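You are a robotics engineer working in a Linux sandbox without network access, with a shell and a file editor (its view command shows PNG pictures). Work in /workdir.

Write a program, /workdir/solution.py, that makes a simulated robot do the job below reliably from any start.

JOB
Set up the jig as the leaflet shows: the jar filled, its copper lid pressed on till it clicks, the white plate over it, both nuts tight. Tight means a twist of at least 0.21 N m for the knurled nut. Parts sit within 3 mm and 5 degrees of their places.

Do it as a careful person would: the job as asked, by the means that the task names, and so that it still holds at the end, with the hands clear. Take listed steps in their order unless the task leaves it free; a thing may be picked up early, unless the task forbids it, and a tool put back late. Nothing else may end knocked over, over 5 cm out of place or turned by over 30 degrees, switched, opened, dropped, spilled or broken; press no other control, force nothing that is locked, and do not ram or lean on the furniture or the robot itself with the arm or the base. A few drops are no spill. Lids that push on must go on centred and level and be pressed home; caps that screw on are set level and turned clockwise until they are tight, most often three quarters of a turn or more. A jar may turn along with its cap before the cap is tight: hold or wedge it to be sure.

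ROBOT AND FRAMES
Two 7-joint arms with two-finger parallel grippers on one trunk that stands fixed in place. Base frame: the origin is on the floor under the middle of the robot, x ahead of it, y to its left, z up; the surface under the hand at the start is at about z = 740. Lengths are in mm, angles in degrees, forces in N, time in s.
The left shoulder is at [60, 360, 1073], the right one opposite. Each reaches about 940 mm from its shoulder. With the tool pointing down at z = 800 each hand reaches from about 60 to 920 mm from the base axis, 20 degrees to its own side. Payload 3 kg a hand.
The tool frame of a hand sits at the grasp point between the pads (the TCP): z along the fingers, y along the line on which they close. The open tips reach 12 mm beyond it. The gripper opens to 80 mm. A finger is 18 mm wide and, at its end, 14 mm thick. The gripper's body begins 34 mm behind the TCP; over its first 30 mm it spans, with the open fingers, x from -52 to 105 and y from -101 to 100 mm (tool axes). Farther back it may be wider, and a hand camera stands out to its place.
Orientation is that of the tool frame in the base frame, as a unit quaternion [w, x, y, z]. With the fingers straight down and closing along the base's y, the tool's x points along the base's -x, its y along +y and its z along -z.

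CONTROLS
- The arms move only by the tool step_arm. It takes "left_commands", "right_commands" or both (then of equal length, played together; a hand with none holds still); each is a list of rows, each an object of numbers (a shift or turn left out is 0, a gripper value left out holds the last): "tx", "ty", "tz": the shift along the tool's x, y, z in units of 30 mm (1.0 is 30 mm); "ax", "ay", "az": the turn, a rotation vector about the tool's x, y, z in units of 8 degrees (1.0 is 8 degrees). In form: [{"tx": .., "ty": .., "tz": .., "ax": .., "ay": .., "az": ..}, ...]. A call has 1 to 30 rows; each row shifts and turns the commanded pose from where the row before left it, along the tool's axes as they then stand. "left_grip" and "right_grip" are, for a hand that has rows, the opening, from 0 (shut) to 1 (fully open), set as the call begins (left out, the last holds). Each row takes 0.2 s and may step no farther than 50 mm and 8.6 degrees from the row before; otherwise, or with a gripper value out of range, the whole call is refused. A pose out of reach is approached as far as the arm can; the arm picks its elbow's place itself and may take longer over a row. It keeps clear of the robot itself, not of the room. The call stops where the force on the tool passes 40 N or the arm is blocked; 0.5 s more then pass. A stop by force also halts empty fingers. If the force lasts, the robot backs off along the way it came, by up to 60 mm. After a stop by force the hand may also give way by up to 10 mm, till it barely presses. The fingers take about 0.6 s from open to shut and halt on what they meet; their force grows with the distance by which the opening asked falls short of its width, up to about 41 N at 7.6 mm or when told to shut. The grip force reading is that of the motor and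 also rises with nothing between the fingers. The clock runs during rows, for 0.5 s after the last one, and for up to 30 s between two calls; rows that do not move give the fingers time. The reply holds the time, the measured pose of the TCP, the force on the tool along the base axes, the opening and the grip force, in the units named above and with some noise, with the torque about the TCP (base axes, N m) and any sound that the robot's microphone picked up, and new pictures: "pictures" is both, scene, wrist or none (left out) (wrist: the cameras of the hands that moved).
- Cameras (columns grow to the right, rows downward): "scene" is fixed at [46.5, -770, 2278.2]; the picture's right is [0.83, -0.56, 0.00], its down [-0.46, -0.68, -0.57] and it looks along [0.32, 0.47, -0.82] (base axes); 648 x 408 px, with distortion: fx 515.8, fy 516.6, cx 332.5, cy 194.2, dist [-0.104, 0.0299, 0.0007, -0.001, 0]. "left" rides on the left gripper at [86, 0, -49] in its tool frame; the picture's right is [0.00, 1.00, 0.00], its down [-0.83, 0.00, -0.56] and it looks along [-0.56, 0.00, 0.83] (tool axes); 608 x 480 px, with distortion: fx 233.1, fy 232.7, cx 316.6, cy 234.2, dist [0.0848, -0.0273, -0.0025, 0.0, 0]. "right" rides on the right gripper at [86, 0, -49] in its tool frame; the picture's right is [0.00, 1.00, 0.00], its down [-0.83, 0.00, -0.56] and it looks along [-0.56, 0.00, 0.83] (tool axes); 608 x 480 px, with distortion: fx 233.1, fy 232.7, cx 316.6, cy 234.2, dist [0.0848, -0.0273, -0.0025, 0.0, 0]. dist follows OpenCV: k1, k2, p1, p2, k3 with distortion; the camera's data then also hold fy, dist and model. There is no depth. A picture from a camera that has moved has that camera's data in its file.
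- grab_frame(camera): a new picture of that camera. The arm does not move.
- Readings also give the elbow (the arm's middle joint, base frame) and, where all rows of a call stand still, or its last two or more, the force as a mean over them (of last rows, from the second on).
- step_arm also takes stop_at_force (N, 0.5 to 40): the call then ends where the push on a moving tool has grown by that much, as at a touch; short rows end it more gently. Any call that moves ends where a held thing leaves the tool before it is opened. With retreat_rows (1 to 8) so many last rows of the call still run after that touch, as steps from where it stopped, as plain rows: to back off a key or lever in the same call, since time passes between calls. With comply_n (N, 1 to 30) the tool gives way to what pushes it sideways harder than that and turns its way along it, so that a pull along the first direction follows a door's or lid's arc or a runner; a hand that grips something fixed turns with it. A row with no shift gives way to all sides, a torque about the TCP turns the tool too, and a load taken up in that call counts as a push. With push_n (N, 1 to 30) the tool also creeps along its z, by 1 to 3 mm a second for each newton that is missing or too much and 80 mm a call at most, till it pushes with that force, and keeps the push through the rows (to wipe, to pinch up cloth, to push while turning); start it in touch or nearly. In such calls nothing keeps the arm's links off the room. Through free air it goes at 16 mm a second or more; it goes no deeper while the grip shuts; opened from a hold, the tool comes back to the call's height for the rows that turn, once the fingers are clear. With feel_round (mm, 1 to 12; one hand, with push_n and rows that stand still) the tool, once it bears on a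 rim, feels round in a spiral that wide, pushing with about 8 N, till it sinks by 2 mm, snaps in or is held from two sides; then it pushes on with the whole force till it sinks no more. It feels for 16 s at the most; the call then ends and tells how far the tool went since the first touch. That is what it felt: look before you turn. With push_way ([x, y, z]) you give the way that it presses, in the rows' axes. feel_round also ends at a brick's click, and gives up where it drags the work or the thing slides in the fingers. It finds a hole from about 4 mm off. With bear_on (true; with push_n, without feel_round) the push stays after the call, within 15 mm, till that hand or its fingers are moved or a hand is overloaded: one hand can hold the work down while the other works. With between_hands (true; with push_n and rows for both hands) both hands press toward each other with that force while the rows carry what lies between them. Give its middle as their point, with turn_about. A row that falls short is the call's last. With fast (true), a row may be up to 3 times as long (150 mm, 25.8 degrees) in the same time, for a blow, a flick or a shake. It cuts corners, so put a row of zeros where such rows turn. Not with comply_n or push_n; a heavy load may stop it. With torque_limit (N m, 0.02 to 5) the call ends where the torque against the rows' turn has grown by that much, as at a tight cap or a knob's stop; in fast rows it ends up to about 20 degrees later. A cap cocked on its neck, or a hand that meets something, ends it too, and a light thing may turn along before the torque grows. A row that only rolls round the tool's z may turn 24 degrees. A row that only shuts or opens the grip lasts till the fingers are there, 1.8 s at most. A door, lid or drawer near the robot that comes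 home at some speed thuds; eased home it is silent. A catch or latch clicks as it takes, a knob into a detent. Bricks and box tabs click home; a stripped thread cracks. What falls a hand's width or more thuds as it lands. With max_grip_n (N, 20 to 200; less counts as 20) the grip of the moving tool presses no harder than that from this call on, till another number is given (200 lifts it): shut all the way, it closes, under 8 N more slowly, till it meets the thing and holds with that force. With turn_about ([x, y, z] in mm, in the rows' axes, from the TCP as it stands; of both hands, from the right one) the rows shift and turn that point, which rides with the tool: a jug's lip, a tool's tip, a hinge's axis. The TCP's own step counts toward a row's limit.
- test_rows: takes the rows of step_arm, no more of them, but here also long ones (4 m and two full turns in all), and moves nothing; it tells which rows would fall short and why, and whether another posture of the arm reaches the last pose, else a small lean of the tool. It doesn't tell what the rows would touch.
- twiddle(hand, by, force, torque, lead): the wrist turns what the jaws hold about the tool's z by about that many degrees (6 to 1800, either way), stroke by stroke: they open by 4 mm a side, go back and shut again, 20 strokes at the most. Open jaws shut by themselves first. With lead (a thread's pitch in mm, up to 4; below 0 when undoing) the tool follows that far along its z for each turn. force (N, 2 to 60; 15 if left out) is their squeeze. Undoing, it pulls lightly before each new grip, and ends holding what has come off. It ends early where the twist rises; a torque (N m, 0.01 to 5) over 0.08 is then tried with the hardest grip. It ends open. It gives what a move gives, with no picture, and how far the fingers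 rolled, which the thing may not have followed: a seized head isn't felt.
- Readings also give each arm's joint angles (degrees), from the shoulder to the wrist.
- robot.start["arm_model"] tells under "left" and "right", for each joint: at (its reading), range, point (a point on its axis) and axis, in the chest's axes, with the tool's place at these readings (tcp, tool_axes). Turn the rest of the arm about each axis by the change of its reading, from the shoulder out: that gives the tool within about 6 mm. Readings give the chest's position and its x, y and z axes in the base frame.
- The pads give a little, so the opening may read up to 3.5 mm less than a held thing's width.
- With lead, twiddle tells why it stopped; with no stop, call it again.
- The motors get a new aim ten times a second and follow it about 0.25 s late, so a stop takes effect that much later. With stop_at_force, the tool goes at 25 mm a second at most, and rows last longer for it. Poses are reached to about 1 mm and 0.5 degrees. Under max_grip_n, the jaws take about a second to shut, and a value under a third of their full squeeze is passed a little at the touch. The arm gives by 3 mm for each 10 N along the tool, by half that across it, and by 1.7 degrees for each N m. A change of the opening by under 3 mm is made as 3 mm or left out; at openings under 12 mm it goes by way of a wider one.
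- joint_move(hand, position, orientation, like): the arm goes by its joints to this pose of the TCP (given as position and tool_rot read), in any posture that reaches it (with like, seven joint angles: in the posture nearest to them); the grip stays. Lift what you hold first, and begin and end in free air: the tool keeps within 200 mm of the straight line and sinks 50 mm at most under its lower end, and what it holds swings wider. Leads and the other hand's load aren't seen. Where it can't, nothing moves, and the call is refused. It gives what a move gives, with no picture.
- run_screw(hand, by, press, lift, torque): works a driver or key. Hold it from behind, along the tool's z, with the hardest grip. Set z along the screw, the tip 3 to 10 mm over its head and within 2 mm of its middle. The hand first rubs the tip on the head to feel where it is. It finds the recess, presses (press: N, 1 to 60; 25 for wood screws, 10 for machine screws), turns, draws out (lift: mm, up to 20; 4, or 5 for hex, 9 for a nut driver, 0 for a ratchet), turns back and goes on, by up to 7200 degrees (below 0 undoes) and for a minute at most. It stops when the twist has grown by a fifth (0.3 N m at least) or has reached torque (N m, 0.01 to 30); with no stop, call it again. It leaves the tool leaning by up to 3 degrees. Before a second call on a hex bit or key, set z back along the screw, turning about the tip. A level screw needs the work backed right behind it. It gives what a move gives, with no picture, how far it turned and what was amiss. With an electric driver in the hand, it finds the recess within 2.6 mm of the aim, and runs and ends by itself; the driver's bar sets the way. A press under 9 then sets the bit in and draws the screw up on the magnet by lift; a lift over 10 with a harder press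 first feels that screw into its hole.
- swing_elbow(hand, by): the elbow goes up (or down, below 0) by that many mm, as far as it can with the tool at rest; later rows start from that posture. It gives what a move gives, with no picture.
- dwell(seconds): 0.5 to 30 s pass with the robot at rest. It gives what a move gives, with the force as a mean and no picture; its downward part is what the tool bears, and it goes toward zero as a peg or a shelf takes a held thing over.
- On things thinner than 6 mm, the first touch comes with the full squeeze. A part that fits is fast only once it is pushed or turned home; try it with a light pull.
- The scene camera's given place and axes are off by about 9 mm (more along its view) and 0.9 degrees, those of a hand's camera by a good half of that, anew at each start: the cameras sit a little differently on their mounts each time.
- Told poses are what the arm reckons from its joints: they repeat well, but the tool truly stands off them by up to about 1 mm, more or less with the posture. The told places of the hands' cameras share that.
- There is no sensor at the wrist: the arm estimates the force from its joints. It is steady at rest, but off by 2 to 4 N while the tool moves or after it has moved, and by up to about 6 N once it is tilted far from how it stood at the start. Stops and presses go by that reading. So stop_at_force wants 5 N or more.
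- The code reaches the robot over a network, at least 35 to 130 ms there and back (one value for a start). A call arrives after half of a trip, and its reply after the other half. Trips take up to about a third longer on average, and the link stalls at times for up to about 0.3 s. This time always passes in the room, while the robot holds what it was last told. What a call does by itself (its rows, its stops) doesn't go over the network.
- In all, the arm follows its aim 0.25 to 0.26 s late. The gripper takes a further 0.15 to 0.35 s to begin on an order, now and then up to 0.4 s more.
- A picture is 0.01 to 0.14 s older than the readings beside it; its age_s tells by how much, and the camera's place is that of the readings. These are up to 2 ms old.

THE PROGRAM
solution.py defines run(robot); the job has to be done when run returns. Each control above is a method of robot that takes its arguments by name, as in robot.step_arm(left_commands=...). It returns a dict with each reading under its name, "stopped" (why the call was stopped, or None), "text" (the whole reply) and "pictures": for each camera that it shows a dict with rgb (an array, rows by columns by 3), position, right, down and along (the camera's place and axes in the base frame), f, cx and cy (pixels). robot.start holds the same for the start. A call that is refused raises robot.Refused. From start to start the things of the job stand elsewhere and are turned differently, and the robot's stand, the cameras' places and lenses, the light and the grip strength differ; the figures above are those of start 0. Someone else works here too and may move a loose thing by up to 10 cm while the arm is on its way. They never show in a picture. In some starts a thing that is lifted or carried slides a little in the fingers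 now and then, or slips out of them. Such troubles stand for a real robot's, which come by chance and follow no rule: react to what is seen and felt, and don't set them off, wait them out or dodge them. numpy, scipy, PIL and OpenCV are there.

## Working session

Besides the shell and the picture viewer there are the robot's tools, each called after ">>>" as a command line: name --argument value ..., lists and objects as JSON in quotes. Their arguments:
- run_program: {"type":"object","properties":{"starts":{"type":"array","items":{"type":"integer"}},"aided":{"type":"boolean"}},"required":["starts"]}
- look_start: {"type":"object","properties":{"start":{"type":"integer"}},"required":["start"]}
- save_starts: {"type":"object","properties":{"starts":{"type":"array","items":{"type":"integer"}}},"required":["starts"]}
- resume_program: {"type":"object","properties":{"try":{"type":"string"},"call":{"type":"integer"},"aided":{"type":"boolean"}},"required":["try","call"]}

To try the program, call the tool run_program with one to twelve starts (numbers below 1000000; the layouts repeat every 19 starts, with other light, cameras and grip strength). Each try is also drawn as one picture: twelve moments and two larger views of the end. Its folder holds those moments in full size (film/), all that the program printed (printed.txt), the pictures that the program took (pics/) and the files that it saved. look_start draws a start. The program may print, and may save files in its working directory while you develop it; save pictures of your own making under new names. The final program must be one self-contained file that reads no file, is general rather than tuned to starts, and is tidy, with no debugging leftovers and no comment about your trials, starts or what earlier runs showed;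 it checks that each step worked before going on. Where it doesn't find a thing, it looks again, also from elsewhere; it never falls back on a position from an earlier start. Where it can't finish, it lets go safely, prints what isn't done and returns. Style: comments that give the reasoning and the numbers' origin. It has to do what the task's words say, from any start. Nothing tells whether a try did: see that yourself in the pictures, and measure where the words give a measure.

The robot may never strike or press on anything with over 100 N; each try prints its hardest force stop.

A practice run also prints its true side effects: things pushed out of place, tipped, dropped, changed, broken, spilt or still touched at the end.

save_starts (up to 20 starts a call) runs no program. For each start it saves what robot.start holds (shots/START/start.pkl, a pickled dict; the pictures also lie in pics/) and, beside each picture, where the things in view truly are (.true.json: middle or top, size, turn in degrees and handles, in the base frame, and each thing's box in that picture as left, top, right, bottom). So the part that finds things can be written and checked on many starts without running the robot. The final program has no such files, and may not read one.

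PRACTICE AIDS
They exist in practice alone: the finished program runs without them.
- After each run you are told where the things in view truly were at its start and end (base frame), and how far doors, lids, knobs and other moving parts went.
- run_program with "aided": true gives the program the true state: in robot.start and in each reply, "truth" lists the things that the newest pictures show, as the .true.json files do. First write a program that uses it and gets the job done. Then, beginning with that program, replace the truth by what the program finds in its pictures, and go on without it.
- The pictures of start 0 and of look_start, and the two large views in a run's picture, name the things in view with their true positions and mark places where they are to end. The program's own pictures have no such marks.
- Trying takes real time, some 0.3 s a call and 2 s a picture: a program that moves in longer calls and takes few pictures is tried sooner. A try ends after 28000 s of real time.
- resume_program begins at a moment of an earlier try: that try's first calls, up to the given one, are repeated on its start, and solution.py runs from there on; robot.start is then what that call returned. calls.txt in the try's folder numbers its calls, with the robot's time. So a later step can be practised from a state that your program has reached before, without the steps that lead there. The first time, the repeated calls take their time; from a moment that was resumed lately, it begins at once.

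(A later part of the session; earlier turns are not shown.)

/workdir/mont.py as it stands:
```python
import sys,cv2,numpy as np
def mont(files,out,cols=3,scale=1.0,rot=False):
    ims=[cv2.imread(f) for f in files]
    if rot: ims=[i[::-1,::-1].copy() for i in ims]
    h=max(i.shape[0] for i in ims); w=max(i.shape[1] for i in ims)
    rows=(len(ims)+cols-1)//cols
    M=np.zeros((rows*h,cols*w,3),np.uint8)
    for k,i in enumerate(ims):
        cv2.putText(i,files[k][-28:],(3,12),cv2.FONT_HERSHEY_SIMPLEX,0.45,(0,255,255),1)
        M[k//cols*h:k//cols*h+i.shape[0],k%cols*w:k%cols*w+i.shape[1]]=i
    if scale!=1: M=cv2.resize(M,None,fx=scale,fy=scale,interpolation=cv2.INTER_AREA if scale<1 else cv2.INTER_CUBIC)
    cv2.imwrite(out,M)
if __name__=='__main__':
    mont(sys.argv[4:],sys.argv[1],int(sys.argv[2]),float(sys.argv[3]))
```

>>> run_program --starts '[1,2,3,4,5,6,7,8,9,10,11,12]' --aided true

```text
start 1: the program ran to its end; ended at 60 s after 40 calls; force stops 0; side effects: none; picture: runs/012_start1/film.png
truly, at the start (base frame, mm): nest ring middle [810.0, -155.0, 749.0], turned -86.0 degrees; sample jar middle [801.0, 234.0, 811.0], turned -65.0 degrees; white hold-down plate middle [597.0, -220.0, 759.0], turned -79.0 degrees; sample bundle middle [631.0, 399.0, 795.0], turned -124.0 degrees; sample bundle middle [715.0, 376.0, 795.0], turned -60.0 degrees; sample bundle middle [922.0, 371.0, 795.0], turned -25.0 degrees; black spacer middle [652.0, -16.0, 752.0], turned -77.0 degrees; thick washer middle [683.0, -289.0, 744.0], turned -87.0 degrees; black spacer middle [708.0, -120.0, 752.0], turned -92.0 degrees; thick washer middle [704.0, -355.0, 744.0], turned -60.0 degrees; copper sample lid middle [634.0, 245.0, 747.0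], turned -97.0 degrees; knurled nut middle [741.0, -300.0, 748.0], turned -55.0 degrees; knurled nut middle [894.0, -308.0, 748.0], turned -90.0 degrees; plate rest middle [597.0, -220.0, 747.0], turned -79.0 degrees
truly, at the end (base frame, mm): nest ring middle [810.0, -155.0, 749.0], turned -86.0 degrees; sample jar middle [801.0, 234.0, 811.0], turned -65.0 degrees; white hold-down plate middle [597.0, -220.0, 759.0], turned -79.0 degrees; sample bundle middle [631.0, 399.0, 795.0], turned -124.0 degrees; sample bundle middle [715.0, 376.0, 795.0], turned -60.0 degrees; sample bundle middle [922.0, 371.0, 795.0], turned -25.0 degrees; black spacer middle [652.0, -16.0, 752.0], turned -77.0 degrees; thick washer middle [683.0, -289.0, 744.0], turned -87.0 degrees; black spacer middle [708.0, -120.0, 752.0], turned -92.0 degrees; thick washer middle [704.0, -355.0, 744.0], turned -60.0 degrees; copper sample lid middle [634.0, 245.0, 747.0], turned -97.0 degrees; knurled nut middle [741.0, -300.0, 748.0], turned -55.0 degrees; knurled nut middle [894.0, -308.0, 748.0], turned -90.0 degrees; plate rest middle [597.0, -220.0, 747.0], turned -79.0 degrees
59.6

start 2: the program ran to its end; ended at 61 s after 40 calls; force stops 0; side effects: none; picture: runs/012_start2/film.png
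truly, at the start (base frame, mm): nest ring middle [828.0, -162.0, 749.0], turned -99.0 degrees; sample jar middle [797.0, 249.0, 811.0], turned -75.0 degrees; white hold-down plate middle [577.0, -127.0, 759.0], turned -87.0 degrees; sample bundle middle [621.0, 377.0, 795.0], turned -92.0 degrees; sample bundle middle [641.0, 447.0, 795.0], turned -86.0 degrees; sample bundle middle [718.0, 457.0, 795.0], turned -27.0 degrees; black spacer middle [650.0, -78.0, 752.0], turned -102.0 degrees; thick washer middle [655.0, -257.0, 744.0], turned -108.0 degrees; black spacer middle [712.0, -127.0, 752.0], turned -58.0 degrees; thick washer middle [811.0, -306.0, 744.0], turned -86.0 degrees; copper sample lid middle [606.0, 211.0, 747.0], turned -94.0 degrees; knurled nut middle [735.0, -326.0, 748.0], turned -84.0 degrees; knurled nut middle [857.0, -311.0, 748.0], turned -80.0 degrees; plate rest middle [577.0, -127.0, 747.0], turned -87.0 degrees
truly, at the end (base frame, mm): nest ring middle [828.0, -162.0, 749.0], turned -99.0 degrees; sample jar middle [797.0, 249.0, 811.0], turned -75.0 degrees; white hold-down plate middle [577.0, -127.0, 759.0], turned -87.0 degrees; sample bundle middle [621.0, 377.0, 795.0], turned -92.0 degrees; sample bundle middle [641.0, 447.0, 795.0], turned -86.0 degrees; sample bundle middle [718.0, 457.0, 795.0], turned -27.0 degrees; black spacer middle [650.0, -78.0, 752.0], turned -102.0 degrees; thick washer middle [655.0, -257.0, 744.0], turned -108.0 degrees; black spacer middle [712.0, -127.0, 752.0], turned -58.0 degrees; thick washer middle [811.0, -306.0, 744.0], turned -86.0 degrees; copper sample lid middle [606.0, 211.0, 747.0], turned -94.0 degrees; knurled nut middle [735.0, -326.0, 748.0], turned -84.0 degrees; knurled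 nut middle [857.0, -311.0, 748.0], turned -80.0 degrees
61.3

start 3: the program ran to its end; ended at 62 s after 40 calls; force stops 0; side effects: none; picture: runs/012_start3/film.png
truly, at the start (base frame, mm): nest ring middle [834.0, -143.0, 749.0], turned -84.0 degrees; sample jar middle [791.0, 254.0, 811.0], turned -91.0 degrees; white hold-down plate middle [618.0, -278.0, 759.0], turned -84.0 degrees; sample bundle middle [631.0, 451.0, 795.0], turned -116.0 degrees; sample bundle middle [716.0, 381.0, 795.0], turned -76.0 degrees; sample bundle middle [811.0, 361.0, 795.0], turned -78.0 degrees; black spacer middle [617.0, -85.0, 752.0], turned -61.0 degrees; thick washer middle [729.0, -200.0, 744.0], turned -94.0 degrees; black spacer middle [569.0, -84.0, 752.0], turned -72.0 degrees; thick washer middle [732.0, -369.0, 744.0], turned -75.0 degrees; copper sample lid middle [608.0, 241.0, 747.0], turned -106.0 degrees; knurled nut middle [770.0, -252.0, 748.0], turned -73.0 degrees; knurled nut middle [786.0, -341.0, 748.0], turned -123.0 degrees; plate rest middle [618.0, -278.0, 747.0], turned -84.0 degrees
truly, at the end (base frame, mm): nest ring middle [834.0, -143.0, 749.0], turned -84.0 degrees; sample jar middle [791.0, 254.0, 811.0], turned -91.0 degrees; white hold-down plate middle [618.0, -278.0, 759.0], turned -84.0 degrees; sample bundle middle [631.0, 451.0, 795.0], turned -116.0 degrees; sample bundle middle [716.0, 381.0, 795.0], turned -76.0 degrees; sample bundle middle [811.0, 361.0, 795.0], turned -78.0 degrees; black spacer middle [617.0, -85.0, 752.0], turned -61.0 degrees; thick washer middle [729.0, -200.0, 744.0], turned -94.0 degrees; black spacer middle [569.0, -84.0, 752.0], turned -72.0 degrees; thick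 washer middle [732.0, -369.0, 744.0], turned -75.0 degrees; copper sample lid middle [608.0, 241.0, 747.0], turned -106.0 degrees; knurled nut middle [770.0, -252.0, 748.0], turned -73.0 degrees; knurled nut middle [786.0, -341.0, 748.0], turned -123.0 degrees; plate rest middle [618.0, -278.0, 747.0], turned -84.0 degrees
62.1

start 4: the program ran to its end; ended at 60 s after 40 calls; force stops 0; side effects: none; picture: runs/012_start4/film.png
truly, at the start (base frame, mm): nest ring middle [829.0, -141.0, 749.0], turned -109.0 degrees; sample jar middle [814.0, 287.0, 811.0], turned -78.0 degrees; white hold-down plate middle [603.0, -188.0, 759.0], turned -87.0 degrees; sample bundle middle [631.0, 460.0, 795.0], turned -101.0 degrees; sample bundle middle [708.0, 466.0, 795.0], turned -87.0 degrees; sample bundle middle [817.0, 430.0, 795.0], turned -25.0 degrees; black spacer middle [651.0, -25.0, 752.0], turned -70.0 degrees; thick washer middle [736.0, -267.0, 744.0], turned -80.0 degrees; black spacer middle [669.0, -159.0, 752.0], turned -89.0 degrees; thick washer middle [687.0, -259.0, 744.0], turned -93.0 degrees; copper sample lid middle [647.0, 327.0, 747.0], turned -61.0 degrees; knurled nut middle [881.0, -288.0, 748.0], turned -99.0 degrees; knurled nut middle [804.0, -273.0, 748.0], turned -59.0 degrees; plate rest middle [603.0, -188.0, 747.0], turned -87.0 degrees
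truly, at the end (base frame, mm): nest ring middle [829.0, -141.0, 749.0], turned -109.0 degrees; sample jar middle [814.0, 287.0, 811.0], turned -78.0 degrees; white hold-down plate middle [603.0, -188.0, 759.0], turned -87.0 degrees; sample bundle middle [631.0, 460.0, 795.0], turned -101.0 degrees; sample bundle middle [708.0, 466.0, 795.0], turned -87.0 degrees; sample bundle middle [817.0, 430.0, 795.0], turned -25.0 degrees; black spacer middle [651.0, -25.0, 752.0], turned -70.0 degrees; thick washer middle [736.0, -267.0, 744.0], turned -80.0 degrees; black spacer middle [669.0, -159.0, 752.0], turned -89.0 degrees; thick washer middle [687.0, -259.0, 744.0], turned -93.0 degrees; copper sample lid middle [647.0, 327.0, 747.0], turned -61.0 degrees; knurled nut middle [881.0, -288.0, 748.0], turned -99.0 degrees; knurled nut middle [804.0, -273.0, 748.0], turned -59.0 degrees; plate rest middle [603.0, -188.0, 747.0], turned -87.0 degrees
59.9

start 5: the program ran to its end; ended at 61 s after 40 calls; force stops 0; side effects: none; picture: runs/012_start5/film.png
truly, at the start (base frame, mm): nest ring middle [809.0, -205.0, 749.0], turned -88.0 degrees; sample jar middle [794.0, 259.0, 811.0], turned -68.0 degrees; white hold-down plate middle [615.0, -253.0, 759.0], turned -89.0 degrees; sample bundle middle [594.0, 379.0, 795.0], turned -130.0 degrees; sample bundle middle [679.0, 434.0, 795.0], turned -70.0 degrees; sample bundle middle [840.0, 394.0, 795.0], turned -59.0 degrees; black spacer middle [614.0, -95.0, 752.0], turned -91.0 degrees; thick washer middle [703.0, -244.0, 744.0], turned -75.0 degrees; black spacer middle [683.0, -158.0, 752.0], turned -78.0 degrees; thick washer middle [696.0, -334.0, 744.0], turned -95.0 degrees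; copper sample lid middle [621.0, 214.0, 747.0], turned -75.0 degrees; knurled nut middle [749.0, -349.0, 748.0], turned -104.0 degrees; knurled nut middle [933.0, -261.0, 748.0], turned -113.0 degrees; plate rest middle [615.0, -253.0, 747.0], turned -89.0 degrees
truly, at the end (base frame, mm): nest ring middle [809.0, -205.0, 749.0], turned -88.0 degrees; sample jar middle [794.0, 259.0, 811.0], turned -68.0 degrees; white hold-down plate middle [615.0, -253.0, 759.0], turned -89.0 degrees; sample bundle middle [594.0, 379.0, 795.0], turned -130.0 degrees; sample bundle middle [679.0, 434.0, 795.0], turned -70.0 degrees; sample bundle middle [840.0, 394.0, 795.0], turned -59.0 degrees; black spacer middle [614.0, -95.0, 752.0], turned -91.0 degrees; thick washer middle [703.0, -244.0, 744.0], turned -75.0 degrees; black spacer middle [683.0, -158.0, 752.0], turned -78.0 degrees; thick washer middle [696.0, -334.0, 744.0], turned -95.0 degrees; copper sample lid middle [621.0, 214.0, 747.0], turned -75.0 degrees; knurled nut middle [749.0, -349.0, 748.0], turned -104.0 degrees; knurled nut middle [933.0, -261.0, 748.0], turned -113.0 degrees; plate rest middle [615.0, -253.0, 747.0], turned -89.0 degrees
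60.7

start 6: the program ran to its end; ended at 58 s after 40 calls; force stops 0; side effects: none; picture: runs/012_start6/film.png
truly, at the start (base frame, mm): nest ring middle [797.0, -173.0, 749.0], turned -82.0 degrees; sample jar middle [806.0, 258.0, 811.0], turned -53.0 degrees; white hold-down plate middle [600.0, -182.0, 759.0], turned -93.0 degrees; sample bundle middle [607.0, 441.0, 795.0], turned -86.0 degrees; sample bundle middle [707.0, 401.0, 795.0], turned -92.0 degrees; sample bundle middle [884.0, 424.0, 795.0], turned -79.0 degrees; black spacer middle [677.0, -149.0, 752.0], turned -120.0 degrees; thick washer middle [665.0, -283.0, 744.0], turned -79.0 degrees; black spacer middle [695.0, -228.0, 752.0], turned -91.0 degrees; thick washer middle [779.0, -363.0, 744.0], turned -85.0 degrees; copper sample lid middle [648.0, 303.0, 747.0], turned -92.0 degrees; knurled nut middle [756.0, -311.0, 748.0], turned -84.0 degrees; knurled nut middle [847.0, -347.0, 748.0], turned -79.0 degrees; plate rest middle [600.0, -182.0, 747.0], turned -93.0 degrees
truly, at the end (base frame, mm): nest ring middle [797.0, -173.0, 749.0], turned -82.0 degrees; sample jar middle [806.0, 258.0, 811.0], turned -53.0 degrees; white hold-down plate middle [600.0, -182.0, 759.0], turned -93.0 degrees; sample bundle middle [607.0, 441.0, 795.0], turned -86.0 degrees; sample bundle middle [707.0, 401.0, 795.0], turned -92.0 degrees; sample bundle middle [884.0, 424.0, 795.0], turned -79.0 degrees; black spacer middle [677.0, -149.0, 752.0], turned -120.0 degrees; thick washer middle [665.0, -283.0, 744.0], turned -79.0 degrees; black spacer middle [695.0, -228.0, 752.0], turned -91.0 degrees; thick washer middle [779.0, -363.0, 744.0], turned -85.0 degrees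; copper sample lid middle [648.0, 303.0, 747.0], turned -92.0 degrees; knurled nut middle [756.0, -311.0, 748.0], turned -84.0 degrees; knurled nut middle [847.0, -347.0, 748.0], turned -79.0 degrees
58.1

start 7: the program ran to its end; ended at 59 s after 40 calls; force stops 0; side effects: none; picture: runs/012_start7/film.png
truly, at the start (base frame, mm): nest ring middle [837.0, -175.0, 749.0], turned -101.0 degrees; sample jar middle [838.0, 274.0, 811.0], turned -114.0 degrees; white hold-down plate middle [588.0, -194.0, 759.0], turned -84.0 degrees; sample bundle middle [609.0, 387.0, 795.0], turned -147.0 degrees; sample bundle middle [698.0, 463.0, 795.0], turned -68.0 degrees; sample bundle middle [835.0, 440.0, 795.0], turned -83.0 degrees; black spacer middle [651.0, -28.0, 752.0], turned -105.0 degrees; thick washer middle [712.0, -253.0, 744.0], turned -126.0 degrees; black spacer middle [666.0, -161.0, 752.0], turned -109.0 degrees; thick washer middle [638.0, -370.0, 744.0], turned -102.0 degrees; copper sample lid middle [609.0, 200.0, 747.0], turned -80.0 degrees; knurled nut middle [745.0, -341.0, 748.0], turned -76.0 degrees; knurled nut middle [892.0, -290.0, 748.0], turned -79.0 degrees; plate rest middle [588.0, -194.0, 747.0], turned -84.0 degrees
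truly, at the end (base frame, mm): nest ring middle [837.0, -175.0, 749.0], turned -101.0 degrees; sample jar middle [838.0, 274.0, 811.0], turned -114.0 degrees; white hold-down plate middle [588.0, -194.0, 759.0], turned -84.0 degrees; sample bundle middle [609.0, 387.0, 795.0], turned -147.0 degrees; sample bundle middle [698.0, 463.0, 795.0], turned -68.0 degrees; sample bundle middle [835.0, 440.0, 795.0], turned -83.0 degrees; black spacer middle [651.0, -28.0, 752.0], turned -105.0 degrees; thick washer middle [712.0, -253.0, 744.0], turned -126.0 degrees; black spacer middle [666.0, -161.0, 752.0], turned -109.0 degrees; thick washer middle [638.0, -370.0, 744.0], turned -102.0 degrees; copper sample lid middle [609.0, 200.0, 747.0], turned -80.0 degrees; knurled nut middle [745.0, -341.0, 748.0], turned -76.0 degrees; knurled nut middle [892.0, -290.0, 748.0], turned -79.0 degrees; plate rest middle [588.0, -194.0, 747.0], turned -84.0 degrees
58.6

start 8: the program ran to its end; ended at 58 s after 40 calls; force stops 0; side effects: none; picture: runs/012_start8/film.png
truly, at the start (base frame, mm): nest ring middle [815.0, -188.0, 749.0], turned -70.0 degrees; sample jar middle [846.0, 270.0, 811.0], turned -89.0 degrees; white hold-down plate middle [617.0, -132.0, 759.0], turned -84.0 degrees; sample bundle middle [621.0, 414.0, 795.0], turned -77.0 degrees; sample bundle middle [698.0, 400.0, 795.0], turned -105.0 degrees; sample bundle middle [884.0, 428.0, 795.0], turned -51.0 degrees; black spacer middle [699.0, -145.0, 752.0], turned -95.0 degrees; thick washer middle [603.0, -283.0, 744.0], turned -93.0 degrees; black spacer middle [698.0, -193.0, 752.0], turned -84.0 degrees; thick washer middle [588.0, -328.0, 744.0], turned -71.0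 degrees; copper sample lid middle [619.0, 217.0, 747.0], turned -98.0 degrees; knurled nut middle [748.0, -339.0, 748.0], turned -77.0 degrees; knurled nut middle [888.0, -329.0, 748.0], turned -87.0 degrees; plate rest middle [617.0, -132.0, 747.0], turned -84.0 degrees
truly, at the end (base frame, mm): nest ring middle [815.0, -188.0, 749.0], turned -70.0 degrees; sample jar middle [846.0, 270.0, 811.0], turned -89.0 degrees; white hold-down plate middle [617.0, -132.0, 759.0], turned -84.0 degrees; sample bundle middle [621.0, 414.0, 795.0], turned -77.0 degrees; sample bundle middle [698.0, 400.0, 795.0], turned -105.0 degrees; sample bundle middle [884.0, 428.0, 795.0], turned -51.0 degrees; black spacer middle [699.0, -145.0, 752.0], turned -95.0 degrees; thick washer middle [603.0, -283.0, 744.0], turned -93.0 degrees; black spacer middle [698.0, -193.0, 752.0], turned -84.0 degrees; thick washer middle [588.0, -328.0, 744.0], turned -71.0 degrees; copper sample lid middle [619.0, 217.0, 747.0], turned -98.0 degrees; knurled nut middle [748.0, -339.0, 748.0], turned -77.0 degrees; knurled nut middle [888.0, -329.0, 748.0], turned -87.0 degrees
58.2

start 9: the program ran to its end; ended at 59 s after 40 calls; force stops 0; side effects: none; picture: runs/012_start9/film.png
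truly, at the start (base frame, mm): nest ring middle [869.0, -174.0, 749.0], turned -91.0 degrees; sample jar middle [810.0, 281.0, 811.0], turned -65.0 degrees; white hold-down plate middle [600.0, -275.0, 759.0], turned -107.0 degrees; sample bundle middle [611.0, 436.0, 795.0], turned -136.0 degrees; sample bundle middle [685.0, 408.0, 795.0], turned -80.0 degrees; sample bundle middle [778.0, 425.0, 795.0], turned -54.0 degrees; black spacer middle [729.0, -178.0, 752.0], turned -123.0 degrees; thick washer middle [695.0, -288.0, 744.0], turned -96.0 degrees; black spacer middle [663.0, -92.0, 752.0], turned -119.0 degrees; thick washer middle [713.0, -376.0, 744.0], turned -110.0 degrees; copper sample lid middle [636.0, 273.0, 747.0], turned -76.0 degrees; knurled nut middle [760.0, -324.0, 748.0], turned -109.0 degrees; knurled nut middle [746.0, -236.0, 748.0], turned -112.0 degrees; plate rest middle [600.0, -275.0, 747.0], turned -107.0 degrees
truly, at the end (base frame, mm): nest ring middle [869.0, -174.0, 749.0], turned -91.0 degrees; sample jar middle [810.0, 281.0, 811.0], turned -65.0 degrees; white hold-down plate middle [600.0, -275.0, 759.0], turned -107.0 degrees; sample bundle middle [611.0, 436.0, 795.0], turned -136.0 degrees; sample bundle middle [685.0, 408.0, 795.0], turned -80.0 degrees; sample bundle middle [778.0, 425.0, 795.0], turned -54.0 degrees; black spacer middle [729.0, -178.0, 752.0], turned -123.0 degrees; thick washer middle [695.0, -288.0, 744.0], turned -96.0 degrees; black spacer middle [663.0, -92.0, 752.0], turned -119.0 degrees; thick washer middle [713.0, -376.0, 744.0], turned -110.0 degrees; copper sample lid middle [636.0, 273.0, 747.0], turned -76.0 degrees; knurled nut middle [760.0, -324.0, 748.0], turned -109.0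 degrees; knurled nut middle [746.0, -236.0, 748.0], turned -112.0 degrees; plate rest middle [600.0, -275.0, 747.0], turned -107.0 degrees
59.0

start 10: the program ran to its end; ended at 62 s after 40 calls; force stops 0; side effects: none; picture: runs/012_start10/film.png
truly, at the start (base frame, mm): nest ring middle [804.0, -165.0, 749.0], turned -104.0 degrees; sample jar middle [826.0, 238.0, 811.0], turned -81.0 degrees; white hold-down plate middle [613.0, -169.0, 759.0], turned -80.0 degrees; sample bundle middle [637.0, 386.0, 795.0], turned -98.0 degrees; sample bundle middle [716.0, 382.0, 795.0], turned -111.0 degrees; sample bundle middle [900.0, 402.0, 795.0], turned -86.0 degrees; black spacer middle [695.0, -104.0, 752.0], turned -98.0 degrees; thick washer middle [727.0, -278.0, 744.0], turned -91.0 degrees; black spacer middle [694.0, -216.0, 752.0], turned -96.0 degrees; thick washer middle [685.0, -333.0, 744.0], turned -85.0 degrees; copper sample lid middle [677.0, 264.0, 747.0], turned -95.0 degrees; knurled nut middle [753.0, -341.0, 748.0], turned -77.0 degrees; knurled nut middle [893.0, -308.0, 748.0], turned -95.0 degrees
truly, at the end (base frame, mm): nest ring middle [804.0, -165.0, 749.0], turned -104.0 degrees; sample jar middle [826.0, 238.0, 811.0], turned -81.0 degrees; white hold-down plate middle [613.0, -169.0, 759.0], turned -80.0 degrees; sample bundle middle [637.0, 386.0, 795.0], turned -98.0 degrees; sample bundle middle [716.0, 382.0, 795.0], turned -111.0 degrees; sample bundle middle [900.0, 402.0, 795.0], turned -86.0 degrees; black spacer middle [695.0, -104.0, 752.0], turned -98.0 degrees; thick washer middle [727.0, -278.0, 744.0], turned -91.0 degrees; black spacer middle [694.0, -216.0, 752.0], turned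 -96.0 degrees; thick washer middle [685.0, -333.0, 744.0], turned -85.0 degrees; copper sample lid middle [677.0, 264.0, 747.0], turned -95.0 degrees; knurled nut middle [753.0, -341.0, 748.0], turned -77.0 degrees; knurled nut middle [893.0, -308.0, 748.0], turned -95.0 degrees
61.6

start 11: the program ran to its end; ended at 60 s after 40 calls; force stops 0; side effects: none; picture: runs/012_start11/film.png
truly, at the start (base frame, mm): nest ring middle [800.0, -180.0, 749.0], turned -76.0 degrees; sample jar middle [818.0, 253.0, 811.0], turned -47.0 degrees; white hold-down plate middle [585.0, -198.0, 759.0], turned -94.0 degrees; sample bundle middle [606.0, 381.0, 795.0], turned -88.0 degrees; sample bundle middle [698.0, 425.0, 795.0], turned -100.0 degrees; sample bundle middle [790.0, 437.0, 795.0], turned -34.0 degrees; black spacer middle [557.0, -39.0, 752.0], turned -86.0 degrees; thick washer middle [668.0, -263.0, 744.0], turned -121.0 degrees; black spacer middle [686.0, -163.0, 752.0], turned -59.0 degrees; thick washer middle [658.0, -314.0, 744.0], turned -119.0 degrees; copper sample lid middle [652.0, 250.0, 747.0], turned -82.0 degrees; knurled nut middle [770.0, -298.0, 748.0], turned -96.0 degrees; knurled nut middle [779.0, -362.0, 748.0], turned -112.0 degrees; plate rest middle [585.0, -198.0, 747.0], turned -94.0 degrees
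truly, at the end (base frame, mm): nest ring middle [800.0, -180.0, 749.0], turned -76.0 degrees; sample jar middle [818.0, 253.0, 811.0], turned -47.0 degrees; white hold-down plate middle [585.0, -198.0, 759.0], turned -94.0 degrees; sample bundle middle [606.0, 381.0, 795.0], turned -88.0 degrees; sample bundle middle [698.0, 425.0, 795.0], turned -100.0 degrees; sample bundle middle [790.0, 437.0, 795.0], turned -34.0 degrees; black spacer middle [557.0, -39.0, 752.0], turned -86.0 degrees; thick washer middle [668.0, -263.0, 744.0], turned -121.0 degrees; black spacer middle [686.0, -163.0, 752.0], turned -59.0 degrees; thick washer middle [658.0, -314.0, 744.0], turned -119.0 degrees; copper sample lid middle [652.0, 250.0, 747.0], turned -82.0 degrees; knurled nut middle [770.0, -298.0, 748.0], turned -96.0 degrees; knurled nut middle [779.0, -362.0, 748.0], turned -112.0 degrees; plate rest middle [585.0, -198.0, 747.0], turned -94.0 degrees
60.2

start 12: the program ran to its end; ended at 57 s after 40 calls; force stops 0; side effects: none; picture: runs/012_start12/film.png
truly, at the start (base frame, mm): nest ring middle [912.0, -180.0, 749.0], turned -105.0 degrees; sample jar middle [805.0, 259.0, 811.0], turned -65.0 degrees; white hold-down plate middle [587.0, -247.0, 759.0], turned -92.0 degrees; sample bundle middle [575.0, 439.0, 795.0], turned -97.0 degrees; sample bundle middle [663.0, 422.0, 795.0], turned -110.0 degrees; sample bundle middle [847.0, 383.0, 795.0], turned -57.0 degrees; black spacer middle [737.0, -178.0, 752.0], turned -88.0 degrees; thick washer middle [684.0, -244.0, 744.0], turned -99.0 degrees; black spacer middle [743.0, -126.0, 752.0], turned -100.0 degrees; thick washer middle [678.0, -358.0, 744.0], turned -105.0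 degrees; copper sample lid middle [624.0, 213.0, 747.0], turned -87.0 degrees; knurled nut middle [748.0, -229.0, 748.0], turned -122.0 degrees; knurled nut middle [762.0, -307.0, 748.0], turned -112.0 degrees; plate rest middle [587.0, -247.0, 747.0], turned -92.0 degrees
truly, at the end (base frame, mm): nest ring middle [912.0, -180.0, 749.0], turned -105.0 degrees; sample jar middle [805.0, 259.0, 811.0], turned -65.0 degrees; white hold-down plate middle [587.0, -247.0, 759.0], turned -92.0 degrees; sample bundle middle [575.0, 439.0, 795.0], turned -97.0 degrees; sample bundle middle [663.0, 422.0, 795.0], turned -110.0 degrees; sample bundle middle [847.0, 383.0, 795.0], turned -57.0 degrees; black spacer middle [737.0, -178.0, 752.0], turned -88.0 degrees; thick washer middle [684.0, -244.0, 744.0], turned -99.0 degrees; black spacer middle [743.0, -126.0, 752.0], turned -100.0 degrees; thick washer middle [678.0, -358.0, 744.0], turned -105.0 degrees; copper sample lid middle [624.0, 213.0, 747.0], turned -87.0 degrees; knurled nut middle [748.0, -229.0, 748.0], turned -122.0 degrees; knurled nut middle [762.0, -307.0, 748.0], turned -112.0 degrees; plate rest middle [587.0, -247.0, 747.0], turned -92.0 degrees
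57.4
```

```bash
cd /workdir; ls runs/012_start1/pics | tr '\n' ' '; python - <<'E'
from mont import mont
import glob
fs=[f for f in sorted(glob.glob('runs/012_start1/pics/*.png')) if '000_' not in f]
mont(fs,'v/a.png',5,0.62,True)
E
```

```text
000_left.json 000_left.png 000_right.json 000_right.png 000_scene.json 000_scene.png 005_left.json 005_left.png 007_left.json 007_left.png 009_left.json 009_left.png 012_left.json 012_left.png 014_left.json 014_left.png 017_left.json 017_left.png 019_left.json 019_left.png 022_left.json 022_left.png 024_left.json 024_left.png 028_right.json 028_right.png 030_right.json 030_right.png 032_right.json 032_right.png 035_right.json 035_right.png 037_right.json 037_right.png 040_right.json 040_right.png 042_right.json 042_right.png 045_right.json 045_right.png 047_right.json 047_right.png 
```

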